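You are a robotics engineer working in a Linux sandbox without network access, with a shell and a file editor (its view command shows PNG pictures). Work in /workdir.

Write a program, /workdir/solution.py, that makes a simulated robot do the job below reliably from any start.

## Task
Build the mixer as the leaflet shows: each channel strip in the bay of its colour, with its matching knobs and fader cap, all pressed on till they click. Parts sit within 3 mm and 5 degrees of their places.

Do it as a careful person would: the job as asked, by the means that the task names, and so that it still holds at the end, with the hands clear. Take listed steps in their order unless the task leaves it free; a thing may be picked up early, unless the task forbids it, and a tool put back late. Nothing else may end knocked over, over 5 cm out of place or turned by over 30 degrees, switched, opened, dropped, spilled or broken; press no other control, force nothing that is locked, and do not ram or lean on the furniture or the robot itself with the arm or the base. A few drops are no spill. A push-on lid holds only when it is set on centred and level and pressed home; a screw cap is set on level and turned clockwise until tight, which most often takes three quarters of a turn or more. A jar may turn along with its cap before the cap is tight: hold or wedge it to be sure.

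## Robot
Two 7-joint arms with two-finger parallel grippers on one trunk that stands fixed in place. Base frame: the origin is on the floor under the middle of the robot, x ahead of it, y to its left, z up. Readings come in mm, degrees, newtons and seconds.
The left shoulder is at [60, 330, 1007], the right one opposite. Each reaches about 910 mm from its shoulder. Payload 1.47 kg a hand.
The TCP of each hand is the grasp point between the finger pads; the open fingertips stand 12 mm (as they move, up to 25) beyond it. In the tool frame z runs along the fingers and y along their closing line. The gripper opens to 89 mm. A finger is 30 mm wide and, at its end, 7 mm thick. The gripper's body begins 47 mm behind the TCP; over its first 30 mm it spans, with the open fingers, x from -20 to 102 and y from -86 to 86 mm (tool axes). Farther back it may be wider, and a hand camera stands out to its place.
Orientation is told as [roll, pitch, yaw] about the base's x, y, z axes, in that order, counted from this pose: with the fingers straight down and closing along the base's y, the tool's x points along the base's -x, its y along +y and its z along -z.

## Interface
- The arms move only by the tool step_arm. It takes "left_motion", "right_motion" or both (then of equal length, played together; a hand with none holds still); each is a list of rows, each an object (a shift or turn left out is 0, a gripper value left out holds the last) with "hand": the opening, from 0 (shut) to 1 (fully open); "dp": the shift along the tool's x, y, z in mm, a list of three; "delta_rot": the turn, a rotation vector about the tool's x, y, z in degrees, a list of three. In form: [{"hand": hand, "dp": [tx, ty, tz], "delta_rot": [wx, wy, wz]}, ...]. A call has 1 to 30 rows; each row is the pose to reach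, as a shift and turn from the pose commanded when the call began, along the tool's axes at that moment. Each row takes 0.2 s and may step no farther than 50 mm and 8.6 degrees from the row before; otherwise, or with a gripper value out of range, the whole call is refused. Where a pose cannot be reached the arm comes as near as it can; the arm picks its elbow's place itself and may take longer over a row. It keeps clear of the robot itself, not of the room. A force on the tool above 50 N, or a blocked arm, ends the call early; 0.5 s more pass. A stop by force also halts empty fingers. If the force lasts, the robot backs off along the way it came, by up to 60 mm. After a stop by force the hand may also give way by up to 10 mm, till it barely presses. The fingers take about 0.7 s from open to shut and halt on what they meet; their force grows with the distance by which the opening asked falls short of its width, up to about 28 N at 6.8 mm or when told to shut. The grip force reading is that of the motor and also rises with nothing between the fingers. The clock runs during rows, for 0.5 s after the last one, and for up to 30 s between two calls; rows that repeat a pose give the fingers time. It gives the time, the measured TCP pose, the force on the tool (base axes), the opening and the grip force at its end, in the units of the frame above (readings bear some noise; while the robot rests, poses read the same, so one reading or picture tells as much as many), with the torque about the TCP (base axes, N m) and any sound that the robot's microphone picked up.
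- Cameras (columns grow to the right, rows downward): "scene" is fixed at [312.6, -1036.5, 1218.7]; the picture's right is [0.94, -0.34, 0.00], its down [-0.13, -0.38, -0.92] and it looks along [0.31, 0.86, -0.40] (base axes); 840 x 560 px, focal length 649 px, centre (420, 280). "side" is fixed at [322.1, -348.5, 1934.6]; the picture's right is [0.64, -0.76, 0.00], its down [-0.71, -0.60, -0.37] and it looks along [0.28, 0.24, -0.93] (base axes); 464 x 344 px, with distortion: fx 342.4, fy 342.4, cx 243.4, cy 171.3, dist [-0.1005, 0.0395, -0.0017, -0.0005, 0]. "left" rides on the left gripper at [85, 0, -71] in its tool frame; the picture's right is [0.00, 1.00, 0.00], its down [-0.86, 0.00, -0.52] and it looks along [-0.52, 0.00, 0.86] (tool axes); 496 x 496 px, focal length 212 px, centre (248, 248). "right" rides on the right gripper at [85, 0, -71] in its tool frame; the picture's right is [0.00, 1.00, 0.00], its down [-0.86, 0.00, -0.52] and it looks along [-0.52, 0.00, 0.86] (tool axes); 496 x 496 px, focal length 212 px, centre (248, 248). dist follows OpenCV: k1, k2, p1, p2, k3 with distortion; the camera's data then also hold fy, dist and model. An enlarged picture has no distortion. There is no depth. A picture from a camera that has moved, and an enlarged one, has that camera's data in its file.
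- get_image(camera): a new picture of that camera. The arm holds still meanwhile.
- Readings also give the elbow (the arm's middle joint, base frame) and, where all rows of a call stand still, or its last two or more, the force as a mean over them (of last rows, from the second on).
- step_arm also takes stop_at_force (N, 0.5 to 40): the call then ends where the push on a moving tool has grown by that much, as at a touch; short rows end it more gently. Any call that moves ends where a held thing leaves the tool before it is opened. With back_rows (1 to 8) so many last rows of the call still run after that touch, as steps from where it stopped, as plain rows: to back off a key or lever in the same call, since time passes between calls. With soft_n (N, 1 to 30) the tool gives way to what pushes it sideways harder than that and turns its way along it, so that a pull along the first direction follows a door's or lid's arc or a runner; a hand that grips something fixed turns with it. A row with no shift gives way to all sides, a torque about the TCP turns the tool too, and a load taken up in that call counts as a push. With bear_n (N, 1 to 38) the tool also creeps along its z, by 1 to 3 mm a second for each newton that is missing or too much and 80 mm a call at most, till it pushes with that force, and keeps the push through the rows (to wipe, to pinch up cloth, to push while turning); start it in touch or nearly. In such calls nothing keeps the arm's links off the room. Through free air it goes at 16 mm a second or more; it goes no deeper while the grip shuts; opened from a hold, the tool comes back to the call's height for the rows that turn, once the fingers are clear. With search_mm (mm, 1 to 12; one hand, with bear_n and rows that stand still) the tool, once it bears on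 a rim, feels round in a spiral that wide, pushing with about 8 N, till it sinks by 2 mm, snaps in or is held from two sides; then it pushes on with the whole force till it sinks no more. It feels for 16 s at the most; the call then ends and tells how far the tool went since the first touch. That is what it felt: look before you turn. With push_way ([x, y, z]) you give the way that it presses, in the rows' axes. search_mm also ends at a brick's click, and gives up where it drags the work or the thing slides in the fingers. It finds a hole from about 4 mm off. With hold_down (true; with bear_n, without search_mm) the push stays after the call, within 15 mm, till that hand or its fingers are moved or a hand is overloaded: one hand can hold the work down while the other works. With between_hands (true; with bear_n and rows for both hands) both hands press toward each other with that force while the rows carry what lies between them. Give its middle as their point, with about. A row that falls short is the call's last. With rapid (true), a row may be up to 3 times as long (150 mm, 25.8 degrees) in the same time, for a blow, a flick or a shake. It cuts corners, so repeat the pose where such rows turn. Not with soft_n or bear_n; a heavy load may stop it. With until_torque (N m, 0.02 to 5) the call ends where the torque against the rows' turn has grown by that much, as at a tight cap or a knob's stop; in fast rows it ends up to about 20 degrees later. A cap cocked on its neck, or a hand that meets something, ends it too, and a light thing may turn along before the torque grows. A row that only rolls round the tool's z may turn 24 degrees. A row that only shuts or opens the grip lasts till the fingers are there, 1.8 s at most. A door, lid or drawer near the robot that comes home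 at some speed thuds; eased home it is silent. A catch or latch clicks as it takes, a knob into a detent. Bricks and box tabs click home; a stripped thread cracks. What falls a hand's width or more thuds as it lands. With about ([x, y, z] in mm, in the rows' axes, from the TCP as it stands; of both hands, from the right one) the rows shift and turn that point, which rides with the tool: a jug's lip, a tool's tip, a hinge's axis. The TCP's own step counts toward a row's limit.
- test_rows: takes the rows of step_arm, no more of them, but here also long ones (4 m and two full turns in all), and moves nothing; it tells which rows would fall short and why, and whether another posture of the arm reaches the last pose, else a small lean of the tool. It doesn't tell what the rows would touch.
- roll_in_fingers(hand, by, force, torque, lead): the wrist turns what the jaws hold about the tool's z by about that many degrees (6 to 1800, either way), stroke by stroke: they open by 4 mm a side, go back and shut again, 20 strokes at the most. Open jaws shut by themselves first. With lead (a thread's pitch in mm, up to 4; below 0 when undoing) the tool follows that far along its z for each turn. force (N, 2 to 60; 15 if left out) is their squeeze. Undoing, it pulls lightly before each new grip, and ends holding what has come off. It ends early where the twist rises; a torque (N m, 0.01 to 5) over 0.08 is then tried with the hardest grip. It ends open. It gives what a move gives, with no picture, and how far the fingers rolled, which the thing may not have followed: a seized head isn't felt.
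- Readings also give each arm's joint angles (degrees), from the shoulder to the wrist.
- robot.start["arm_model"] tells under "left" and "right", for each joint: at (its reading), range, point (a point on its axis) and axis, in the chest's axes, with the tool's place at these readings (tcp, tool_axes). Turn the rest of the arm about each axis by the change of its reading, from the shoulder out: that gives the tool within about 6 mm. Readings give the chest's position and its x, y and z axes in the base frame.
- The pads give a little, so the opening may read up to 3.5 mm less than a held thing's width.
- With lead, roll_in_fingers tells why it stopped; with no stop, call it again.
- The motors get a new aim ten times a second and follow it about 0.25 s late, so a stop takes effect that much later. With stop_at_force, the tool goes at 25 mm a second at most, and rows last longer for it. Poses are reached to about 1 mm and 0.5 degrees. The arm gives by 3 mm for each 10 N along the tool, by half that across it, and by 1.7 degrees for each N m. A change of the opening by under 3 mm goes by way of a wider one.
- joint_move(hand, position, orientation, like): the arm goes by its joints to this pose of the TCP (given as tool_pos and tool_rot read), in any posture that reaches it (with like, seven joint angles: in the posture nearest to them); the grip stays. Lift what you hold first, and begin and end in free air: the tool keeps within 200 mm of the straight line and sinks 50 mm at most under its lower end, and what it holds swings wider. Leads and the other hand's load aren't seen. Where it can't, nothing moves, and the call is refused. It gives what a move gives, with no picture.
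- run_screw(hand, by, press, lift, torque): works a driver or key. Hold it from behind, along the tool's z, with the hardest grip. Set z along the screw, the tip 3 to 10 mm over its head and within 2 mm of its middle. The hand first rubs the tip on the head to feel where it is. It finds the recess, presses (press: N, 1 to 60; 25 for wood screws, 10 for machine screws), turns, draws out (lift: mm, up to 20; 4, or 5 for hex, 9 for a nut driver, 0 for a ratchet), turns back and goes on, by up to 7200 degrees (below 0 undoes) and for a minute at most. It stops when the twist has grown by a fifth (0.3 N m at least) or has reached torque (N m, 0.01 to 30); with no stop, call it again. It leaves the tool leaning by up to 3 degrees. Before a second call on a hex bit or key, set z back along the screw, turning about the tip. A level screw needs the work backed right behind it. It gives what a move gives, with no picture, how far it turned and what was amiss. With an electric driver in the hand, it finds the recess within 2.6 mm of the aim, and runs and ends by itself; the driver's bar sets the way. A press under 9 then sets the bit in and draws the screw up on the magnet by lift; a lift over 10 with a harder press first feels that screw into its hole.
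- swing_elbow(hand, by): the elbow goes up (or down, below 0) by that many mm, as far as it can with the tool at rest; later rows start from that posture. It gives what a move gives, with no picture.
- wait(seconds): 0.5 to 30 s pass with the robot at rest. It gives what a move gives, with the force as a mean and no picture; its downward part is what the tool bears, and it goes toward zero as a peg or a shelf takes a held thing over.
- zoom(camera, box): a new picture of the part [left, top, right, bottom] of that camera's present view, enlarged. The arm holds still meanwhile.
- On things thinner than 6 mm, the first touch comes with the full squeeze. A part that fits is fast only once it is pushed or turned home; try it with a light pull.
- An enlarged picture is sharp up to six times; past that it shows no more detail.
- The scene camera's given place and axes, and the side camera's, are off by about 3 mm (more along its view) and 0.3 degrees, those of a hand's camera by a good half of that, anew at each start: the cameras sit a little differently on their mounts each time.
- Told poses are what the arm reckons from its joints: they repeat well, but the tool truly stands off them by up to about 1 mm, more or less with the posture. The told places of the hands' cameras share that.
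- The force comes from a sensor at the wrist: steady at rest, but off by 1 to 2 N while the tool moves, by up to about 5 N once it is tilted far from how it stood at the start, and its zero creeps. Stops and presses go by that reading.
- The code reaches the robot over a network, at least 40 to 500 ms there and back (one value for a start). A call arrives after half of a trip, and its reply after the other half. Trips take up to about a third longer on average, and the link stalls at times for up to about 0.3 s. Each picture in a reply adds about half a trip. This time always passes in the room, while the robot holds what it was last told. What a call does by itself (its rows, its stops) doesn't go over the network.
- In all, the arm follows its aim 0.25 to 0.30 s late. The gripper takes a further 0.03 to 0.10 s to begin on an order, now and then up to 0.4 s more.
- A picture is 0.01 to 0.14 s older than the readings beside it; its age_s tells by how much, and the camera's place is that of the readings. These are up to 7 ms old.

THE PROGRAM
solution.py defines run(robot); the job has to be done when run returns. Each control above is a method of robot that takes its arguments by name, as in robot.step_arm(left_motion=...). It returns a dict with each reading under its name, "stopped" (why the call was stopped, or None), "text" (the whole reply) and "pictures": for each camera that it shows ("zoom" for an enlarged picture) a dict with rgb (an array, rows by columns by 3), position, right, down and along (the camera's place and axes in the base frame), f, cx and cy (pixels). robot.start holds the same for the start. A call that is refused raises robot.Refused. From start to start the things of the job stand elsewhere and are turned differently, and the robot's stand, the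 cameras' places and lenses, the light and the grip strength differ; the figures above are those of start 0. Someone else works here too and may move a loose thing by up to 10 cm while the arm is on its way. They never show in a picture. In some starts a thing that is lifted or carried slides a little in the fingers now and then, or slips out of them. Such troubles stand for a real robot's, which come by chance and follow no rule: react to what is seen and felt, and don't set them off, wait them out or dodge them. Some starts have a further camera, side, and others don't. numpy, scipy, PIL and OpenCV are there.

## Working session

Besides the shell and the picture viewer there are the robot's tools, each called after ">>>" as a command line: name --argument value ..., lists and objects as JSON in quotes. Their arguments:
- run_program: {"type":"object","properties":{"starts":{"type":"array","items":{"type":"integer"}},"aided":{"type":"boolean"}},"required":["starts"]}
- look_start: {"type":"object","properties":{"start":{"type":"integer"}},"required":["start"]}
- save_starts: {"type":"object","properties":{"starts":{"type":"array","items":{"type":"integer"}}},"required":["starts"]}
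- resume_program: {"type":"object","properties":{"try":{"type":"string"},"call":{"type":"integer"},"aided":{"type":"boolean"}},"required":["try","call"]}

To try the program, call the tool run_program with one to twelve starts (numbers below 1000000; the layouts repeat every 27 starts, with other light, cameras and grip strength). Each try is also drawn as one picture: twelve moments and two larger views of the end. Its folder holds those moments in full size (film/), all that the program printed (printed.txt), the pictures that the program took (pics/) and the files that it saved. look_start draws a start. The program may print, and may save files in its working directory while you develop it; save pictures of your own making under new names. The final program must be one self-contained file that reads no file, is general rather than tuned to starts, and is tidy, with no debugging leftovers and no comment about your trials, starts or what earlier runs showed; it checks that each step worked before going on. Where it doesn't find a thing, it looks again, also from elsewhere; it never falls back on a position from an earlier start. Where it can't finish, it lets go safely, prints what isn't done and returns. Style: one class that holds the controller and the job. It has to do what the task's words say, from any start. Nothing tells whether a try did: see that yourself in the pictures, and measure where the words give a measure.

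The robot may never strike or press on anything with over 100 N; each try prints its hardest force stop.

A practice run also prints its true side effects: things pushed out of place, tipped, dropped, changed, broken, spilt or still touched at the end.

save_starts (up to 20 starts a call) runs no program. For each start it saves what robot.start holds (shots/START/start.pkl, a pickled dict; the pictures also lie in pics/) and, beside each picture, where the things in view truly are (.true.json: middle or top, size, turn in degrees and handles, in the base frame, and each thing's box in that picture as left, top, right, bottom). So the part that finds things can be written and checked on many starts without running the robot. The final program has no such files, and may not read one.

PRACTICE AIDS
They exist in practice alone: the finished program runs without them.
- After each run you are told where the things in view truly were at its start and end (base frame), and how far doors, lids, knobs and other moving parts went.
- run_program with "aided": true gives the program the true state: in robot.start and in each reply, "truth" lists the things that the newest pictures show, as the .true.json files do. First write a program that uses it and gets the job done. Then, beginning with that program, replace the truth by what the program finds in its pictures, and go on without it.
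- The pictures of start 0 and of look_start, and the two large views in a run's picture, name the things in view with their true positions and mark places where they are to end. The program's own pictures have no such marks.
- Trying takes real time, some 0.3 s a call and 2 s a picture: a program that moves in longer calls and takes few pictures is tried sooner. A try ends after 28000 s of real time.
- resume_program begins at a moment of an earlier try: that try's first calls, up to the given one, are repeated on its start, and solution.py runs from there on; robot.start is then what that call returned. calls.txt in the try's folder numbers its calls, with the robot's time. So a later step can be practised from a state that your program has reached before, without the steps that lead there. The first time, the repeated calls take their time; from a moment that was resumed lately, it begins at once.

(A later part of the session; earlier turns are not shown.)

```bash
cd /workdir && cat src/00_head.py src/10_geometry.py src/20_views.py
```

```text
"""Builds the modular mixer: strips into their bays, then rear knobs, front knobs and fader caps.

Lengths are in mm and angles in degrees. Poses are 4 x 4 matrices along the base's axes, with z
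counted from the desk's top. A part's x points to the mixer's rear when it is in its seat.
"""
import functools
import itertools
from types import SimpleNamespace as Record

import cv2
import numpy as np
from scipy.optimize import least_squares, linear_sum_assignment
from scipy.spatial.transform import Rotation

# The robot.
SIDES = {'left': 1, 'right': -1}
FULL_OPENING = 88.8
WRIST_BACK, WRIST_ASIDE, WRIST_REACH = 247.0, 76.0, 638.0
POSTURE_WEIGHTS = np.array([0, 0, 1 / 60, 0, 1 / 130, 0, 1 / 150])
TOOL_DOWN = np.diag([-1.0, 1.0, -1.0])
LOOK_TILT = 31.0

# The desk: its rough height, the grid of its maps, and camera places, headings and tilts that cover it.
DESK, TRAY = 760.0, 8.0
CELL, MAP_CORNER, MAP_SHAPE = 2.0, np.array([350.0, -850.0]), (400, 850)
SURVEY = {'right': [((640, -560, 300), 0, 31), ((800, -450, 300), -10, 31), ((560, -440, 300), 40, 50),
                    ((640, -330, 300), 0, 31), ((660, -280, 320), -40, 15), ((780, -240, 300), 10, 31),
                    ((640, -90, 300), 20, 31)],
          'left': [((640, 480, 320), 0, 31), ((560, 380, 300), -40, 50), ((660, 250, 320), 0, 31),
                   ((680, 250, 320), 40, 15), ((700, 20, 320), -20, 31)]}

# The kit. Colours are given by their range of hue and least saturation, solids by the corners of boxes.
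HUES = {'red': (-12, 10, 0.42), 'yellow': (33, 62, 0.42), 'green': (95, 155, 0.2), 'blue': (208, 235, 0.3)}
COLOURS = (*HUES, 'white')
DECK, BAYS = 40.5, (84, 42, 0, -42, -84)
SOLIDS = {kind: np.array(boxes, float) for kind, boxes in {
    'knob': [((-8, -4, -8.5), (8, 4, 8.5)), ((-4, -8, -8.5), (4, 8, 8.5))],
    'cap': [((-12, -7, -6.5), (12, 7, 6.5))],
    'strip': [((-80, -20.6, 17), (80, 20.6, 20)), ((-72.5, -17, -17), (57.3, 17, 17)),
              ((55, -3, 20), (61, 3, 33)), ((18, -3, 20), (24, 3, 33)), ((-44, -1.5, 20), (-35.5, 1.5, 32))],
    'frame': [((-85, -120, -DECK), (120, 120, 2)), ((90, -108, 0), (120, 108, 20))]}.items()}
BODIES = {'knob': ((0, 0, 0), (8, 8, 8.5)), 'cap': ((0, 0, 0), (12, 7, 6.5)),
          'strip': ((-7, 0, 1.5), (80, 20.6, 18.5))}

# The leaflet's steps: name and kind of the parts, their colours, and their x and z in the frame.
LEAFLET = [('strip', 'strip', ('green', 'yellow', 'red'), 7.9, -16.0),
           ('strip', 'strip', ('white', 'blue'), 7.9, -16.0),
           ('rear knob', 'knob', COLOURS, 65.9, 14.0),
           ('front knob', 'knob', COLOURS, 28.9, 14.0),
           ('fader cap', 'cap', COLOURS, -32.0, 14.0)]

# Planning: the height from which a strip is let into its bay, and costs.
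STRIP_DROP = 16.0
REGRIP, BARRED = 5.0, 30.0


# ---------------------------------------------------------------- geometry

def turn(vector):
    """Rotation matrix of a rotation vector in degrees."""
    return Rotation.from_rotvec(vector, degrees=True).as_matrix()


def turn_of(matrix):
    """Rotation vector, in degrees, of a rotation matrix."""
    return Rotation.from_matrix(matrix).as_rotvec(degrees=True)


def yawed(angle):
    return turn([0, 0, angle])


def pose(place=(0, 0, 0), axes=np.eye(3)):
    result = np.eye(4)
    result[:3, :3], result[:3, 3] = axes, place
    return result


def shifted(frame, by):
    return pose(frame[:3, 3] + by, frame[:3, :3])


def raised(frame, by):
    return shifted(frame, [0, 0, by])


def apply(frame, points):
    return np.asarray(points, float) @ frame[:3, :3].T + frame[:3, 3]


def apply_each(frames, points):
    return points @ frames[:, :3, :3].transpose(0, 2, 1) + frames[:, None, :3, 3]


def unit(vector):
    return vector / np.linalg.norm(vector, axis=-1, keepdims=True)


def wrap(angle):
    return (angle + 180) % 360 - 180


def bearing(vector):
    """Direction of a vector seen from above, in degrees."""
    return np.degrees(np.arctan2(*np.asarray(vector).T[1::-1]))


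def apart(a, b):
    """Distance and angle between two poses."""
    return np.linalg.norm(a[:3, 3] - b[:3, 3]), np.linalg.norm(turn_of(a[:3, :3].T @ b[:3, :3]))


def midway(a, b):
    return pose((a[:3, 3] + b[:3, 3]) / 2, a[:3, :3] @ turn(turn_of(a[:3, :3].T @ b[:3, :3]) / 2))


def aim(heading, tilt):
    """Tool axes with the camera toward heading and the fingers swung that way by tilt."""
    return yawed(heading) @ turn([0, -tilt, 0]) @ np.diag([1.0, -1.0, -1.0])


def heading_of(tool):
    return wrap(bearing(tool[..., :3, 1]) + 90)


def box_corners(low, high):
    return np.array(list(itertools.product(*zip(low, high))), float)


def box_points(low, high, pitch):
    """A grid of points on the faces of a box."""
    axes = [np.linspace(a, b, int(np.ceil((b - a) / pitch)) + 1) for a, b in zip(low, high)]
    grid = np.stack(np.meshgrid(*axes), -1).reshape(-1, 3)
    return grid[np.any((grid == low) | (grid == high), 1)]


# ---------------------------------------------------------------- arm

def arm_chain(model, joints):
    """Tool poses, joint points and joint axes for an array of joint readings."""
    frames = np.tile(np.eye(4), (len(joints), 1, 1))
    points, axes = [], []
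    for point, axis, change in zip(model.points, model.axes, (joints - model.joints).T):
        points.append(frames[:, :3, :3] @ point + frames[:, :3, 3])
        axes.append(frames[:, :3, :3] @ axis)
        step = np.tile(np.eye(4), (len(joints), 1, 1))
        step[:, :3, :3] = turn(np.outer(change, axis))
        step[:, :3, 3] = point - step[:, :3, :3] @ point
        frames = frames @ step
    return frames @ model.tool, np.stack(points, 1), np.stack(axes, 1)


def strain(joints):
    """How far postures are from the easy one: elbow up, wrist in mid range."""
    return np.sum((joints * POSTURE_WEIGHTS) ** 2, axis=-1)


def postures(model, goal):
    """Joint readings that put the tool at goal, the least strained first."""
    out = bearing(goal[:3, 3] - model.points[0]) * model.axes[0][2]
    joints = np.array([[out, 25, 0, 100, forearm, 40, wrist]
                       for forearm in (-100, 0, 100) for wrist in (-120, 0, 120)], float)
    for step in range(45):
        tools, points, axes = arm_chain(model, joints)
        twist = np.radians(turn_of(goal[:3, :3] @ tools[:, :3, :3].transpose(0, 2, 1)))
        error = np.hstack([goal[:3, 3] - tools[:, :3, 3], 200 * twist])
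        levers = np.cross(axes, tools[:, None, :3, 3] - points)
        jacobian = np.radians(np.concatenate([levers, 200 * axes], 2)).transpose(0, 2, 1)
        ease = -joints * (POSTURE_WEIGHTS / POSTURE_WEIGHTS.max()) ** 2 * (0.6 if step < 35 else 0)
        wanted = error[..., None] - jacobian @ ease[..., None]
        back = jacobian.transpose(0, 2, 1)
        change = ease + (back @ np.linalg.solve(jacobian @ back + 0.02 * np.eye(6), wanted))[..., 0]
        change /= np.maximum(1, np.abs(change).max(1, keepdims=True) / 20)
        joints = np.clip(joints + change, model.limits[:, 0] + 10, model.limits[:, 1] - 10)
    found = joints[np.linalg.norm(error, axis=1) < 1]
    return found[np.argsort(strain(found))]


def glide(model, start, goal, step, turn_step=8.0):
    """Poses on the straight way from start to goal, turning on the side away from the wrist's stop."""
    headings = []
    for tool in (start, goal):
        outward = bearing(tool[:3, 3] - model.points[0])
        headings.append(outward + wrap(heading_of(tool) - outward))
    swing = headings[1] - headings[0]
    if apart(start, goal)[1] < 20:
        swing = wrap(swing)
    rest = turn_of(yawed(-swing) @ goal[:3, :3] @ start[:3, :3].T)
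    way = goal[:3, 3] - start[:3, 3]
    count = int(np.ceil(max(np.linalg.norm(way) / step,
                            (abs(swing) + np.linalg.norm(rest)) / turn_step, 0.5)))
    return [pose(start[:3, 3] + way * t, yawed(swing * t) @ turn(rest * t) @ start[:3, :3])
            for t in np.arange(1, count + 1) / count]


# ---------------------------------------------------------------- gripper

def fingertip(opening):
    """How far the fingertips stand beyond the TCP."""
    return np.interp(opening, [0, 14, 41, 65, FULL_OPENING], [24.8, 25, 23.5, 19.5, 12.5])


def gripper_boxes(opening):
    """Pads, fingers, links, body and camera as (low, high) corners in the tool frame."""
    half, tip = opening / 2, fingertip(opening)
    side = [((-16, half, tip - 40), (16, half + 6.5, tip)),
            ((-9, half + 6, tip - 40), (9, half + 12, tip - 11)),
            ((-14, half + 2, -50), (14, half + 17, tip - 40)),
            ((-7, half + 10, -60), (7, half + 33, tip - 50)),
            ((-7, half + 25, -80), (7, half + 44, -40))]
    mirrored = [((a[0], -b[1], a[2]), (b[0], -a[1], b[2])) for a, b in side]
    return side + mirrored + [((-24, -50, -90), (24, 50, -47)), ((-48, -20, -112), (-24, 20, -76)),
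                              ((-45, -50, -260), (45, 50, -110)), ((70, -20, -95), (103, 20, -58))]


@functools.cache
def gripper_points(opening):
    """Points spread over the gripper, closely on the fingers, in the tool frame."""
    return np.vstack([box_points(low, high, 5 if high[2] > -10 else 14 if low[2] > -200 else 40)
                      for low, high in gripper_boxes(opening)])


@functools.cache
def solid_points(kind, pitch):
    return np.vstack([box_points(low, high, pitch) for low, high in SOLIDS[kind]])


# ---------------------------------------------------------------- pictures

def lens_of(picture):
    return pose(picture['position'], np.column_stack([picture[k] for k in ('right', 'down', 'along')]))


def project(view, points):
    local = (np.asarray(points, float) - view.lens[:3, 3]) @ view.lens[:3, :3]
    return local[..., :2] / np.maximum(local[..., 2:], 1) * view.f + view.centre


def rays(view, pixels):
    flat = (np.asarray(pixels, float) - view.centre) / view.f
    return unit(np.concatenate([flat, np.ones_like(flat[..., :1])], -1) @ view.lens[:3, :3].T)


def hidden(eye, points, boxes):
    """Whether one of the boxes lies between the eye and each point."""
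    way = points - eye + 1e-9
    result = np.zeros(way.shape[:-1], bool)
    for low, high in boxes:
        first, second = (low - eye) / way, (high - eye) / way
        enter, leave = np.minimum(first, second).max(-1), np.maximum(first, second).min(-1)
        result |= (enter < leave) & (enter < 0.997) & (enter > 0)
    return result


def behind_gripper(view, points, margin):
    boxes = [(np.subtract(low, margin), np.add(high, margin)) for low, high in gripper_boxes(view.opening)]
    inward = np.linalg.inv(view.tool)
    return hidden(apply(inward, view.lens[:3, 3]), apply(inward, points), boxes[:11])


def unblocked(view):
    """Mask of the pixels that the gripper does not cover."""
    height, width = view.rgb.shape[:2]
    pixels = np.stack(np.meshgrid(np.arange(2, width, 4), np.arange(2, height, 4)), -1)
    free = ~behind_gripper(view, view.lens[:3, 3] + 400 * rays(view, pixels), 3)
    return cv2.resize(free.astype(np.uint8), (width, height), interpolation=cv2.INTER_NEAREST)


def calibrate(views):
    """Correction of the camera's told pose, and the points that several views agree on."""
    sift = cv2.SIFT_create(1500, contrastThreshold=0.015)
    features = [sift.detectAndCompute(cv2.cvtColor(view.rgb, cv2.COLOR_RGB2GRAY), unblocked(view))
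                for view in views]
    sights = []
    for first, second in itertools.combinations(range(len(views)), 2):
        for best, other in cv2.BFMatcher().knnMatch(features[first][1], features[second][1], 2):
            if best.distance < 0.75 * other.distance:
                sights.append([(index, *features[index][0][key].pt)
                               for index, key in ((first, best.queryIdx), (second, best.trainIdx))])
    sights = np.array(sights)
    lenses = np.array([view.lens for view in views])[sights[..., 0].astype(int)]
    flat = (sights[..., 1:] - 0.25 - views[0].centre) / views[0].f
    local = unit(np.concatenate([flat, np.ones_like(flat[..., :1])], -1))

    def meet(change):
        moved = lenses @ pose(change[:3], turn(change[3:]))
        ways = np.einsum('nkij,nkj->nki', moved[..., :3, :3], local)
        normal, base = np.cross(ways[:, 0], ways[:, 1]), moved[:, 1, :3, 3] - moved[:, 0, :3, 3]
        spread = np.linalg.norm(normal, axis=1) + 1e-9
        depth = np.sum(np.cross(base, ways[:, 1]) * normal, 1) / spread ** 2
        miss = np.sum(normal * base, 1) / spread / np.maximum(depth, 100) * views[0].f
        return miss, moved[:, 0, :3, 3] + depth[:, None] * ways[:, 0], (spread > 0.15) & (depth > 100)

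    miss, _, usable = meet(np.zeros(6))
    usable &= np.abs(miss) < 6
    change = least_squares(lambda x: np.append(meet(x)[0][usable], x / np.repeat([4, 0.3], 3)),
                           np.zeros(6), loss='cauchy', f_scale=0.4).x
    miss, points, _ = meet(change)
    return pose(change[:3], turn(change[3:])), points[usable & (np.abs(miss) < 0.7)]


def commonest(values, width):
    """The middle of the densest cluster of values."""
    near = np.abs(values[:, None] - values[::5]) < width
    return np.median(values[near[:, near.sum(0).argmax()]])


def disc(radius):
    return cv2.getStructuringElement(cv2.MORPH_ELLIPSE, (2 * int(radius) + 1,) * 2)


def hsv_of(rgb):
    hue, saturation, value = cv2.split(cv2.cvtColor(rgb.astype(np.float32) / 255, cv2.COLOR_RGB2HSV))
    return (hue + 60) % 360 - 60, saturation, value


def likeness(view, colour):
    """How much each pixel looks like a part's colour, from 0 to 1."""
    smooth = cv2.GaussianBlur(view.rgb, (0, 0), 0.8)
    hue, saturation, value = hsv_of(smooth)
    if colour not in HUES:
        brightness = np.log((smooth.min(2) / 255 + 0.02) / np.median(value[view.free > 0]))
        return np.clip((brightness + 0.5) / 1.5, 0, 1) * np.clip((0.33 - saturation) / 0.12, 0, 1)
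    low, high, least = HUES[colour]
    return np.clip(np.minimum(hue - low, high - hue) / 4 + 0.5, 0, 1) * np.clip(3 * saturation / least - 2, 0, 1)


# ---------------------------------------------------------------- maps of the desk

def cell_of(points):
    """Row and column of the map cells under points."""
    cells = np.rint((np.asarray(points)[..., :2] - MAP_CORNER) / CELL).astype(int)
    return tuple(np.moveaxis(np.clip(cells, 0, np.subtract(MAP_SHAPE, 1)), -1, 0))


def place_of(rows, columns):
    return np.stack([rows, columns], -1) * CELL + MAP_CORNER


def from_above(view, image, height):
    """An image of the view, laid on the map as it would lie on a level plane."""
    plane = np.array([[0, CELL, MAP_CORNER[0]], [CELL, 0, MAP_CORNER[1]], [0, 0, height], [0, 0, 1]])
    camera = np.array([[view.f, 0, view.centre[0]], [0, view.f, view.centre[1]], [0, 0, 1]])
    return cv2.warpPerspective(image, camera @ np.linalg.inv(view.lens)[:3] @ plane, MAP_SHAPE[::-1],
                               flags=cv2.INTER_LINEAR | cv2.WARP_INVERSE_MAP)


def votes(views, images, height):
    """For each map cell at a height: the sum of the views' images there, and how many views show it."""
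    total = sum(from_above(view, np.dstack([image * view.free, view.free]).astype(np.float32), height)
                for view, image in zip(views, images))
    return total[..., 0], total[..., 1]


def blobs(views, colour, height, widths, lengths):
    """Patches of a colour and size at a height, with how clearly each stands out from around it."""
    total, seen = votes(views, [likeness(view, colour) for view in views], height)
    share = cv2.GaussianBlur(total / np.maximum(seen, 1.5), (0, 0), widths[0] / 6 / CELL)
    found = []
    for level in np.arange(0.2, 0.9, 0.05):
        count, labels, stats, _ = cv2.connectedComponentsWithStats((share > level).astype(np.uint8))
        for label in np.flatnonzero(stats[:, cv2.CC_STAT_AREA] * CELL ** 2 > 0.7 * widths[0] * lengths[0])[1:]:
            left, top, columns, rows, area = stats[label]
            places = place_of(*np.nonzero(labels[top:top + rows, left:left + columns] == label))
            spread, axes = np.linalg.eigh(np.cov(places.T))
            width, length = np.sqrt(12 * np.abs(spread))
            if not (widths[0] < width < widths[1] and lengths[0] < length < lengths[1]
                    and area * CELL ** 2 > 0.75 * width * length):
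                continue
            place = np.append(places.mean(0) + np.array([top, left]) * CELL, height)
            same = [blob for blob in found if np.linalg.norm(blob.place - place) < lengths[1] / 3]
            if same:
                same[0].clarity += 1
            else:
                found.append(Record(colour=colour, place=place, yaw=bearing(axes[:, 1]), clarity=1))
    return found
```

```bash
cd /workdir && cat src/30_fit.py src/40_find.py
```

```text
# ---------------------------------------------------------------- models made of edges

def line(start, end, first, second, count, weight=1.0, inner=0.4):
    """Samples of a straight edge between two faces: point, direction, both normals, two weights.

    weight counts where the edge is an outline, inner where both of its faces are seen."""
    start, end = np.array(start, float), np.array(end, float)
    steps = (np.arange(count) + 0.5) / count
    return [(*(start + t * (end - start)), *unit(end - start), *first, *second, weight, inner) for t in steps]


def rectangle(low, high, z, counts, up=1, flat=False, **weights):
    """A level rectangle: the rim of a box's top or bottom, or if flat a marking on it."""
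    corners = [(low[0], low[1], z), (high[0], low[1], z), (high[0], high[1], z), (low[0], high[1], z)]
    sides = [(0, -1, 0), (1, 0, 0), (0, 1, 0), (-1, 0, 0)]
    return [sample for k in range(4) for sample in
            line(corners[k], corners[(k + 1) % 4], (0, 0, up), (0, 0, up) if flat else sides[k],
                 counts[k % 2], **weights)]


def uprights(low, high, count):
    """The four upright edges of a box."""
    return [sample for (x, a), (y, b) in itertools.product(((low[0], -1), (high[0], 1)), ((low[1], -1), (high[1], 1)))
            for sample in line((x, y, low[2]), (x, y, high[2]), (a, 0, 0), (0, b, 0), count)]


def slope(around, rise):
    """Normal of a round face, at an angle around its axis and an angle above the level."""
    return yawed(around) @ turn([0, -rise, 0])[:, 0]


def ring(radius, z, below, above, **weights):
    return [sample for around in range(0, 360, 15) for sample in
            line(yawed(around) @ (radius, -1, z), yawed(around) @ (radius, 1, z),
                 slope(around, below), slope(around, above), 1, **weights)]


def flank(low, high, count):
    """Outline samples of a cone's side, from one (radius, height) to another."""
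    rise = bearing([high[1] - low[1], low[0] - high[0]])
    return [sample for around in range(0, 360, 15) for sample in
            line(yawed(around) @ (low[0], 0, low[1]), yawed(around) @ (high[0], 0, high[1]),
                 slope(around - 7.5, rise), slope(around + 7.5, rise), count, inner=0)]


def make_model(samples, boxes=()):
    table = np.array(samples, float)
    return Record(points=table[:, :3], directions=table[:, 3:6], first=table[:, 6:9], second=table[:, 9:12],
                  outline=table[:, 12], inner=table[:, 13], boxes=[np.array(box, float) for box in boxes])


def knob_model():
    return make_model(ring(3.2, -8.5, -90, -90) + ring(8.45, -8.5, -90, 0) + flank((7.95, -4), (7.5, 7.7), 5)
                      + ring(7.5, 7.7, 2, 50, inner=0) + ring(7.03, 8.6, 50, 90, inner=0.8)
                      + rectangle((1.5, -0.65), (6.5, 0.65), 8.7, (5, 0), flat=True, inner=1.2))


def cap_model():
    body = (-11.95, -6.95, -6.5), (11.95, 6.95, 3.5)
    return make_model(rectangle(*body, -6.5, (8, 5), up=-1) + uprights(*body, 4)
                      + rectangle((-11.5, -6.5), (11.5, 6.5), 6.35, (8, 5), inner=0.6)
                      + rectangle((-0.65, -5.8), (0.65, 5.8), 6.5, (0, 5), flat=True, inner=1.2)
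                      + rectangle((-4.5, -1.8), (4.5, 1.8), -6.5, (4, 2), up=-1, flat=True, inner=0.6))


def fader_scale(x, y, z):
    """The slot and the ticks on a plate whose top has its middle at x, y, z."""
    samples = rectangle((x - 64.2, y - 1.7), (x - 5, y + 1.7), z, (8, 1), flat=True, inner=1)
    for tick, aside in itertools.product(x - 6.65 - 8 * np.arange(8), (y - 9, y + 9)):
        samples += rectangle((tick - 0.48, aside - 3), (tick + 0.48, aside + 3), z, (0, 1), flat=True, inner=0.6)
    return samples


def strip_model():
    plate, body = ((-80, -20.6, 17), (80, 20.6, 20)), ((-72.5, -17, -17), (57.3, 17, 17))
    return make_model(rectangle(*plate, 20, (20, 8), inner=0.7) + rectangle(*plate, 17, (20, 8), up=-1, inner=0.2)
                      + rectangle((-71.7, -16.2), (56.5, 16.2), -16.2, (12, 6), up=-1, weight=0.6, inner=0.2)
                      + uprights((-72.5, -17, -14), (57.3, 17, 15), 5) + fader_scale(0, 0, 20), [plate, body])


def frame_model(empty):
    """The bays' labels, the rims of the empty bays and the plates in the others."""
    samples = []
    for side, is_empty in zip(BAYS, empty):
        samples += rectangle((91.95, side - 18.7), (101.35, side + 18.7), 18.8, (2, 5), flat=True, inner=1)
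        if is_empty:
            samples += rectangle((-65.7, side - 17.65), (65.7, side + 17.65), 0, (10, 4), flat=True, inner=1)
        else:
            samples += rectangle((-72.1, side - 20.45), (87.9, side + 20.45), 4, (10, 4), flat=True, inner=1)
            samples += fader_scale(7.9, side, 4)
    return make_model(samples)


MODELS = {'knob': knob_model(), 'cap': cap_model(), 'strip': strip_model()}


# ---------------------------------------------------------------- fitting

def edge_image(view, colour):
    """Edge strength by direction (two layers, at double angle) and likeness to a colour."""
    level = cv2.GaussianBlur(np.log(view.rgb.astype(np.float32) + 20), (0, 0), 1.0)
    across, down = (cv2.Sobel(level, -1, *order) / 8 for order in ((1, 0), (0, 1)))
    return np.dstack([np.sum(across ** 2 - down ** 2, 2), np.sum(2 * across * down, 2),
                      likeness(view, colour)]).astype(np.float32)


def sample_image(image, pixels):
    pixels = pixels.astype(np.float32)
    return np.concatenate([cv2.remap(image, pixels[k:k + 30000], None, cv2.INTER_LINEAR,
                                     borderMode=cv2.BORDER_REPLICATE) for k in range(0, len(pixels), 30000)])


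def match_edges(model, poses, view, image, reach, coloured, blockers):
    """For each pose and sample: its lever, the direction across it, its weight, and the best edge near it."""
    axes, eye = poses[:, :3, :3].transpose(0, 2, 1), view.lens[:3, 3]
    levers = model.points @ axes
    points = levers + poses[:, None, :3, 3]
    own_eye = np.einsum('kij,kj->ki', axes, eye - poses[:, :3, 3])[:, None]
    facing = [np.sum(unit(own_eye - model.points) * normal, -1) for normal in (model.first, model.second)]
    outline = (facing[0] > 0) ^ (facing[1] > 0)
    weights = np.where(outline, model.outline, model.inner * np.clip(np.minimum(*facing) / 0.3, 0, 1))
    pixels = project(view, points)
    weights *= np.all((pixels > 3) & (pixels < np.array(image.shape[1::-1]) - 4), -1)
    weights *= ~hidden(own_eye, model.points, [(low + 1, high - 1) for low, high in model.boxes])
    across = unit(np.cross(points - eye, model.directions @ axes))
    across *= np.where(np.sum(across * ((model.first + model.second) @ axes), -1) < 0, -1, 1)[..., None]
    shown = np.nonzero(weights)
    covered = behind_gripper(view, points[shown], 0.7)
    for frame, boxes in blockers:
        covered |= hidden(apply(np.linalg.inv(frame), eye), apply(np.linalg.inv(frame), points[shown]), boxes)
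    weights[shown] *= ~covered
    shown = np.nonzero(weights)
    offsets, strengths = np.zeros((2, *weights.shape))
    if len(shown[0]):
        per_mm = project(view, points[shown] + across[shown]) - pixels[shown]
        scale = np.median(np.linalg.norm(per_mm, axis=1))
        step = np.clip(reach * scale / 10, 0.7, 2.5) / scale
        gap = int(np.ceil(2.5 / scale / step))
        steps = step * np.arange(-int(reach / step) - gap, int(reach / step) + gap + 1)
        profile = sample_image(image, pixels[shown][:, None] + steps[:, None] * per_mm[:, None])
        along = project(view, points[shown] + (model.directions @ axes)[shown]) - pixels[shown]
        double = 2 * np.arctan2(along[:, 1:], along[:, :1]).astype(np.float32)
        energy = np.maximum(-profile[..., 0] * np.cos(double) - profile[..., 1] * np.sin(double), 1e-9)
        before, middle, after = (energy[:, gap + k:len(steps) - gap + k] for k in (-1, 0, 1))
        strength = middle / (np.hypot(profile[..., 0], profile[..., 1])[:, gap:-gap] + 0.0005)
        strength *= (middle >= before) & (middle >= after)
        if coloured:
            fall = np.clip(2 * (profile[:, :-2 * gap, 2] - profile[:, 2 * gap:, 2]), 0, 1)
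            strength = np.where(outline[shown][:, None], np.sqrt(strength) * (0.4 + 0.6 * fall), strength)
        best = np.arange(len(strength)), np.argmax(strength / (1 + (steps[gap:-gap] / reach) ** 2), 1)
        a, b, c = (np.sqrt(values[best]) for values in (before, middle, after))
        offsets[shown] = steps[gap:-gap][best[1]] + step * np.clip((c - a) / (4 * b - 2 * a - 2 * c + 1e-9), -0.5, 0.5)
        strengths[shown] = strength[best]
    return levers, across, weights, offsets, strengths


def fit(model, views, guesses, spread, reach, colour=None, axes=np.eye(3), blockers=()):
    """The pose, near one of the guesses, at which a model's edges lie best on the pictures' edges.

    spread tells how far the guesses may be off, along and about the axes. Returns the pose with
    its quality (the share of the edges that were found) and score (found less missing)."""
    images = [edge_image(view, colour) for view in views]
    guesses = np.array(guesses).reshape(-1, 4, 4)
    poses = guesses.copy()
    both = np.kron(np.eye(2), axes)
    prior = both @ np.diag(np.append(spread[:3], np.radians(spread[3:])) ** -2.0) @ both.T
    pixel = np.median([np.linalg.norm(view.lens[:3, 3] - poses[0, :3, 3]) / view.f for view in views])
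    reaches = np.maximum([*np.geomspace(reach, 0.9, 7), 0.8, 0.8], 2 * pixel)
    for done, reach in enumerate(reaches, 1):
        matches = [match_edges(model, poses, view, image, reach, colour, blockers)
                   for view, image in zip(views, images)]
        levers, across, weights, offsets, strengths = (np.concatenate(part, 1) for part in zip(*matches))
        found = weights * strengths / (1 + (2 * offsets / reach) ** 2)
        scores = np.sum(found - 0.4 * weights, 1)
        if done == len(reaches):
            best = scores.argmax()
            return Record(pose=poses[best], score=scores[best] / len(views),
                          quality=found[best].sum() / max(weights[best].sum(), 10))
        trust = found / (1 + (2 * offsets / reach) ** 2) / (0.5 * reach) ** 2
        rows = np.concatenate([across, np.cross(levers, across)], -1)
        drift = np.hstack([poses[:, :3, 3] - guesses[:, :3, 3],
                           np.radians(turn_of(poses[:, :3, :3] @ guesses[:, :3, :3].transpose(0, 2, 1)))])
        weighted = (rows * trust[..., None]).transpose(0, 2, 1)
        change = np.linalg.solve(weighted @ rows + prior, weighted @ offsets[..., None] - prior @ drift[..., None])
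        poses[:, :3, 3] += change[:, :3, 0]
        poses[:, :3, :3] = turn(np.degrees(change[:, 3:, 0])) @ poses[:, :3, :3]
        if done > 1:
            keep = np.argsort(-scores)[:max(6, len(poses) // 3)]
            poses, guesses = poses[keep], guesses[keep]


# ---------------------------------------------------------------- finding things

def find_frame(views, empty):
    """The frame's pose, guessed from patches that look like its labels, or None."""
    labels = [blob for colour in HUES for blob in blobs(views, colour, DECK + 19, (5, 16), (28, 46))]
    guesses = [pose(blob.place, yawed(blob.yaw % 180 - 90)) @ pose([-96.75, -side, -19])
               for blob in labels for side in BAYS]
    if not guesses:
        return None
    found = fit(frame_model(empty), views, guesses, [5, 5, 3, 0.3, 0.3, 6], 7)
    return found if found.quality > 0.45 else None


def colour_share(views, colour, points):
    """How much the points look like a colour in the views, on average."""
    total, seen = np.sum([cv2.remap(np.dstack([likeness(view, colour) * view.free, view.free]).astype(np.float32),
                                    project(view, points)[None].astype(np.float32), None, cv2.INTER_LINEAR)[0]
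                          for view in views], (0, 1))
    return total / max(seen, 1)


def read_labels(views, frame):
    """The colour of each bay."""
    table = [[colour_share(views, colour, apply(frame, [(96.75, side + y, 19) for y in (-12, -6, 0, 6, 12)]))
              for colour in COLOURS] for side in BAYS]
    return [COLOURS[k] for k in linear_sum_assignment(table, maximize=True)[1]]


def patch_centre(views, colour, near):
    """The middle of the small patch of a colour that the views agree on, near a place."""
    across = np.arange(-30, 31, 1.5)
    offsets = np.stack(np.meshgrid(across, across, np.arange(-6, 13, 2)), -1).reshape(-1, 3)
    scores = []
    for view in views:
        scale, image = view.f / np.linalg.norm(near - view.lens[:3, 3]), likeness(view, colour).astype(np.float32)
        image = cv2.GaussianBlur(image, (0, 0), 6 * scale) - cv2.GaussianBlur(image, (0, 0), 12 * scale)
        scores.append(sample_image(image, project(view, near + offsets)[:, None])[:, 0].clip(0))
    return near + offsets[np.argmax(np.prod(scores, 0) * np.exp(-np.sum(offsets ** 2, 1) / 30 ** 2))]


def turned_all_round(frame, step):
    return [frame @ pose(axes=yawed(angle)) for angle in range(0, 360, step)]


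def scattered(frame, by):
    return [shifted(frame, (x, y, 0)) for x, y in itertools.product((-by, 0, by), repeat=2)]


def measure_strip(views, colour, near):
    """The fit of a strip that stands, leans or lies about along the x of a pose."""
    level = pose(near[:3, 3], yawed(bearing(near[:3, 0])))
    tips = [(0, 0, 0), (0, 6, 0), (0, -6, 0), (20, 0, 0), (-20, 0, 0), (85, 0, 0), (-85, 0, 0)]
    shifts = list(itertools.product((-8, 8), (-8, 0, 8), (-5, 5)))
    fits = [fit(MODELS['strip'], views, [level @ pose(shift, yawed(yaw) @ turn(tip)) for shift in shifts],
                [15, 15, 10, 15, 15, 15], 14, colour) for tip in tips for yaw in (0, 180)]
    best = max(fits, key=lambda found: found.score)
    guesses = [scattered(turned, 2) for turned in turned_all_round(best.pose, 180)]
    return Record(kind='strip', **vars(fit(MODELS['strip'], views, guesses, [4] * 6, 4, colour)))


def measure_small(views, colour, near):
    """The fit of a knob or of a cap, whichever is better, in any posture near a pose."""
    tips = {'knob': {(0, 0, 0): 360, (180, 0, 0): 360, (0, 90, 0): 15, (0, 25, 0): 45},
            'cap': dict.fromkeys([(0, 0, 0), (180, 0, 0), (90, 0, 0), (0, 90, 0), (0, 25, 0), (25, 0, 0)], 15)}
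    centre = patch_centre(views, colour, near[:3, 3])
    fits = []
    for kind, steps in tips.items():
        guesses = [guess @ pose(axes=turn(tip)) for tip, step in steps.items() for up in (-4, 1)
                   for guess in turned_all_round(raised(pose(centre), up), step)]
        rough = fit(MODELS[kind], views, guesses, [5, 5, 6, 25, 25, 25], 6, colour)
        for flip in (0, 180):
            found = fit(MODELS[kind], views, rough.pose @ pose(axes=turn([flip, 0, 0])), [3, 3, 3, 25, 25, 25], 3, colour)
            if kind == 'knob':
                found = fit(MODELS[kind], views, turned_all_round(found.pose, 10), [1, 1, 1, 8, 8, 15], 1, colour)
            fits.append(Record(kind=kind, **vars(found)))
    return max(fits, key=lambda found: found.score)


def measure_held(view, part, expected):
    """The fit of a part in the fingers: as it was gripped, unless it has plainly slid since."""
    model, axes = MODELS[part.kind], view.tool[:3, :3]
    steady = fit(model, [view], [shifted(expected, axes @ (x, y, 0)) for x in (-2, 0, 2) for y in (-2, 0, 2)],
                 [3, 3, 3, 0.7, 0.7, 2], 3, part.colour)
    guesses = [pose(expected[:3, 3] + axes @ (x, 0, z), turn(axes[:, 1] * angle) @ expected[:3, :3])
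               for x, z, angle in itertools.product((-8, -4, 0, 4, 8), (-4, 0, 4, 8), range(-20, 21, 10))]
    slid = fit(model, [view], guesses, [4, 3, 4, 2, 8, 2], 4, part.colour, axes)
    return slid if slid.quality > steady.quality + 0.1 and slid.score > steady.score + 4 else steady


def covers(thing, place):
    """Whether a place lies within a thing's outline, seen from above."""
    corners = apply(thing.pose, np.vstack([box_corners(*box) for box in SOLIDS[thing.kind]]))
    return cv2.pointPolygonTest(cv2.convexHull(corners[:, :2].astype(np.float32)), place[:2].tolist(), False) > 0


def without_parts(view, parts):
    """The view with the pixels of known things masked out."""
    free = view.free.copy()
    for part in parts:
        corners = apply(part.pose, np.vstack([box_corners(low - 2, high + 2) for low, high in SOLIDS[part.kind]]))
        if np.all(apply(np.linalg.inv(view.lens), corners)[:, 2] > 50):
            cv2.fillConvexPoly(free, cv2.convexHull(project(view, corners).astype(np.int32)), 0)
    return Record(**{**vars(view), 'free': free})


def surface_masks(view):
    """Pixels that show the desk or a tray, and those that show a tray's grey mat."""
    hue, saturation, value = hsv_of(cv2.GaussianBlur(view.rgb, (0, 0), 0.8))
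    value /= np.median(value[view.free > 0])
    wood = (hue > 0) & (hue < 38) & (saturation < 0.6) & (saturation * value < 0.9) & (value > 0.35)
    grey = (saturation < 0.25) & (value > 0.5) & (value < 1.8)
    either = cv2.morphologyEx((wood | grey).astype(np.uint8), cv2.MORPH_CLOSE, disc(1))
    either = cv2.morphologyEx(either | 1 - view.free, cv2.MORPH_OPEN, disc(5)) > 0
    return either, grey & (saturation < 0.16)


def outline_on_map(places):
    """The map cells within the hull of places."""
    rows, columns = cell_of(places)
    hull = cv2.convexHull(np.column_stack([columns, rows]).astype(np.int32))
    return cv2.fillConvexPoly(np.zeros(MAP_SHAPE, np.uint8), hull, 1)


def stamped(heights, parts):
    """A height map with parts set into it."""
    heights = heights.copy()
    for part in parts:
        points = apply(part.pose, solid_points(part.kind, 1.4))
        np.maximum.at(heights, cell_of(points), points[:, 2].astype(np.float32))
    return heights


def keep_out(frame):
    """Heights of the leaflet that leans behind the frame, and of walls around the work area."""
    x, y = np.moveaxis(place_of(*np.indices(MAP_SHAPE)), -1, 0)
    behind, aside = x - frame[0, 3], y - frame[1, 3]
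    leaflet = np.clip(2.7 * (behind - 150), 0, 300) * (np.abs(aside) < 290)
    return np.where((behind > 260) | (np.abs(y) > 840), 300, leaflet).astype(np.float32)


def map_clutter(views, parts, front):
    """Heights of the trays and of what stands on the desk: space is free where views look through it."""
    views = [without_parts(view, parts) for view in views]
    surfaces, mats = zip(*map(surface_masks, views))
    heights, standing = np.zeros(MAP_SHAPE, np.float32), np.ones(MAP_SHAPE, bool)
    standing[:cell_of([front, 0])[0]] = False
    for height in range(12, 72, 6):
        through, seen = votes(views, surfaces, height)
        standing &= (through < np.minimum(1.5, 0.4 * seen)) & (seen > 1.5)
        heights[standing] = height + 4
    heights = cv2.morphologyEx(heights, cv2.MORPH_OPEN, disc(2))
    shaded = cv2.dilate(stamped(np.zeros_like(heights), parts), disc(24 / CELL)) > 0
    count, labels = cv2.connectedComponents((heights > 0).astype(np.uint8))
    for label in range(1, count):
        if shaded[labels == label].mean() > 0.8:
            heights[labels == label] = 0
    heights = cv2.morphologyEx(heights, cv2.MORPH_CLOSE, disc(10))
    inside, seen = votes(views, mats, TRAY)
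    mat = cv2.morphologyEx(((inside > 0.5 * seen) & (heights == 0)).astype(np.uint8), cv2.MORPH_OPEN, disc(5))
    mat |= cv2.morphologyEx(mat, cv2.MORPH_CLOSE, np.ones((1, 90), np.uint8)) & (inside >= 0.2 * seen)
    for contour in cv2.findContours(mat, cv2.RETR_EXTERNAL, cv2.CHAIN_APPROX_SIMPLE)[0]:
        if cv2.contourArea(contour) * CELL ** 2 > 8000:
            middle, size, angle = cv2.minAreaRect(contour)
            tray = outline_on_map(place_of(*cv2.boxPoints((middle, np.add(size, 12 / CELL), angle)).T[::-1]))
            heights = np.maximum(heights, np.float32(TRAY) * tray)
    return cv2.dilate(heights, disc(1))
```

```bash
cd /workdir && cat src/50_plan.py
```

```text
# ---------------------------------------------------------------- planning

def resting_axes(kind, frame):
    """Axes, in a part's own frame, with z toward the side that is up and, if it lies, x toward its foot."""
    up = frame[2, :3]
    if kind == 'knob' and abs(up[2]) < 0.71:
        top = unit(up * [1, 1, 0])
    else:
        top = np.sign(up) * np.eye(3)[np.abs(up).argmax()]
    ahead = [0, 1, 0] if top[2] else [0, 0, -1]
    return np.column_stack([ahead, np.cross(top, ahead), top])


def make_grip(axes, corner, tilt, width, play, cost, swing=0):
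    """A grip, in the part's frame, with the pads' lowest corner at corner; swing is how far it tips the part."""
    tool = axes @ aim(0, tilt)
    place = corner - tool @ [-np.copysign(16, tilt), 0, fingertip(width)]
    return Record(tool=pose(place, tool), width=width, opening=round(width + play), cost=cost, swing=swing)


def plain_grips(kind, rest):
    """Grips from above on a part that rests so."""
    middle, half = BODIES[kind]
    grips = []
    for heading in range(0, 360, 15 if kind == 'knob' and rest[2, 2] else 90):
        axes = rest @ yawed(heading)
        _, across, up = np.sqrt(axes.T ** 2 @ np.square(half))
        round_sides = kind == 'knob' and abs(axes[2, 0]) > 0.5
        for tilt, lift, play in itertools.product((-30, -15, 0, 15, 30, 38, 45, 52, 60), (0, 3, 6), (12, 6)):
            if 2 * across < FULL_OPENING - 12 and not (round_sides and lift):
                back = np.copysign(1, tilt) * np.interp(abs(tilt), [0, 15, 30, 45, 60], [16, 9, 3.5, 0, -3.5])
                corner = middle + axes @ [-back, 0, max(-up, up - 17) + 3.5 + lift]
                cost = abs(tilt - 30) / 40 + (tilt < 0) + (tilt > 45) + (2.5 * lift / min(up, 8.5)) ** 2 + 3 * (play < 12)
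                grips.append(make_grip(axes, corner, tilt, 2 * across, play, cost))
    return grips


def tipping_grips(kind, rest):
    """Grips from the top's side with which a lying part is swung up until it falls on its foot.

    A strip is taken by its fader lever and front shaft for that."""
    if kind == 'strip':
        return [make_grip(rest, [-10, 0, 0] + rest @ [-47, 0, -19.7], 38, 68, 12, 0, 75)] if rest[1, 2] else []
    _, across, up = np.sqrt(rest.T ** 2 @ np.square(BODIES[kind][1]))
    return [make_grip(rest, rest @ [-1, 0, 3.5 - up], 55, 2 * across, 12, 0, 70)]


def ramp(value, easy, limit):
    excess = np.clip((value - easy) / (limit - easy), 0, None)
    return 1.5 * excess ** 2 + BARRED * (excess > 1)


def reach_cost(arm, tools):
    """Cost of tool poses for an arm: its stretch, a twisted wrist, reaching across the body, and past failures."""
    cost = 0
    for rise in (0, 90):
        way = tools[:, :3, 3] + [0, 0, rise] - WRIST_BACK * tools[:, :3, 2] - arm.points[0]
        along = np.sum(way * tools[:, :3, 2], 1)
        across = np.linalg.norm(np.cross(way, tools[:, :3, 2]), axis=1) - WRIST_ASIDE
        cost = np.maximum(cost, ramp(np.hypot(along, across), 580, WRIST_REACH))
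    for failed in arm.failed:
        near = np.linalg.norm(tools[:, :3, 3] - failed[:3, 3], axis=1) < 25
        cost = cost + 4 * (near & (np.sum(tools[:, :3, :3] * failed[:3, :3], (1, 2)) > 2.95))
    crossing = np.maximum(-arm.side * tools[:, 1, 3], -arm.side * (way[:, 1] + arm.points[0][1]))
    return cost + ramp(np.abs(wrap(heading_of(tools) - bearing(way))), 80, 140) + ramp(crossing, 60, 260)


def widened(heights):
    """A height map in layers: what is surely solid, then the map with ever wider margins."""
    return np.dstack([0.75 * cv2.erode(heights, disc(4 / CELL)),
                      *(cv2.dilate(heights, disc(margin / CELL)) for margin in (0, 4, 10))])


def clearance(layers, tools, points):
    """How high points of the tool stay over each layer, for each of the tool poses."""
    points = apply_each(tools, points)
    return np.min(points[..., 2:] - layers[cell_of(points)], 1)


def grip_costs(arms, layers, grips, poses):
    """Costs of holding a part at poses, by grip, arm and pose."""
    table = np.zeros((len(grips), len(arms), len(poses)))
    for costs, grip in zip(table, grips):
        tools = poses @ grip.tool
        costs += [reach_cost(arm, tools) for arm in arms]
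        near = costs.min(0) < 3 * BARRED
        gaps = clearance(layers, tools[near], gripper_points(grip.opening))
        costs[:, near] += np.clip((2 - gaps) / 2, 0, 1) @ [BARRED, 8, 4, 0.8] + np.clip(-gaps[:, 1], 0, 20) / 5
    return table


def free_spots(heights, kind, area, random):
    """Level places within an area, on the desk or a tray, with room for a part that lies along their y."""
    half = (27, 86) if kind == 'strip' else (26, 26)
    footprint = box_points((-half[0], -half[1], 0), (half[0], half[1], 0), 6)
    spots = np.tile(np.eye(4), (20000, 1, 1))
    spots[:, :2, 3] = random.uniform(*area, (len(spots), 2))
    spots[:, :3, :3] = turn(np.outer(random.uniform(0, 360, len(spots)), [0, 0, 1]))
    points = apply_each(spots, footprint)
    under = heights[cell_of(points)]
    spots[:, 2, 3] = under.max(1)
    free = (np.ptp(under, axis=1) == 0) & (spots[:, 2, 3] <= TRAY) & (points[..., 0].min(1) > area[0][0])
    return spots[free][:200]


def set_down(kind, rest, grip, spots):
    """A part's poses at the spots: where it is let go, and where it then comes to rest."""
    poses = []
    for swing in (grip.swing, 90 * bool(grip.swing)):
        tipped = pose(axes=turn([0, swing, 0]) @ rest.T)
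        poses.append(spots @ raised(tipped, -apply(tipped, solid_points(kind, 5))[:, 2].min()))
    return poses


def plan_move(part, seats, arms, layers, spots):
    """The cheapest next move of a part: into its seat, or to a spot from which that is easier; or None.

    seats are the poses that count as seated. The plan names the arm, the grip and the seat or spot."""
    def priced(grips, poses):
        return grip_costs(arms, layers, grips, poses) + np.array([grip.cost for grip in grips])[:, None, None]

    def best_few(grips, costs):
        order = np.argsort(costs.min((1, 2)))[:30]
        return [grips[k] for k in order], costs[order].min(2, keepdims=True)

    def cheapest(grips, costs, goals, into_seat):
        grip, arm, goal = np.unravel_index(costs.argmin(), costs.shape)
        return Record(part=part, rest=rest, grip=grips[grip], arm=arms[arm], goal=goals[goal],
                      into_seat=into_seat, cost=costs.min())

    rest = resting_axes(part.kind, part.pose)
    upright = rest[2, 2] > 0
    plain, tipping = plain_grips(part.kind, rest), [] if upright else tipping_grips(part.kind, rest)
    mounting = plain if upright else plain_grips(part.kind, resting_axes(part.kind, pose()))
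    seating = grip_costs(arms, layers, mounting, np.array([raised(seat, STRIP_DROP * (part.kind == 'strip'))
                                                           for seat in seats]))
    plans = []
    if upright:
        plans.append(cheapest(plain, priced(plain, part.pose[None]) + seating, seats, True))
    if len(spots) and not (plans and plans[0].cost < REGRIP):
        mounting, seating = best_few(mounting, seating + np.array([grip.cost for grip in mounting])[:, None, None])
        for grips in filter(None, (plain, tipping)):
            grips, taking = best_few(grips, priced(grips, part.pose[None]))
            released, landed = set_down(part.kind, rest, grips[0], spots)
            costs = taking + grip_costs(arms, layers, grips, released)
            if landed[0, 2, 2] > 0.5:
                after = (grip_costs(arms, layers, mounting, landed) + seating).min((0, 1))
            else:
                after = 2 * REGRIP + (0 if grips[0].swing or not tipping else priced(tipping, landed).min((0, 1)))
            after = np.minimum(after, BARRED / 2 + np.log1p(after))
            carry = np.linalg.norm(spots[:, :3, 3] - part.pose[:3, 3], axis=1) / 300
            plans.append(cheapest(grips, np.where(costs < BARRED, costs + after + carry + REGRIP, np.inf),
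                                  spots, False))
    plans = [plan for plan in plans if plan.cost < (BARRED if plan.into_seat else np.inf)]
    return min(plans, key=lambda plan: plan.cost, default=None)
```

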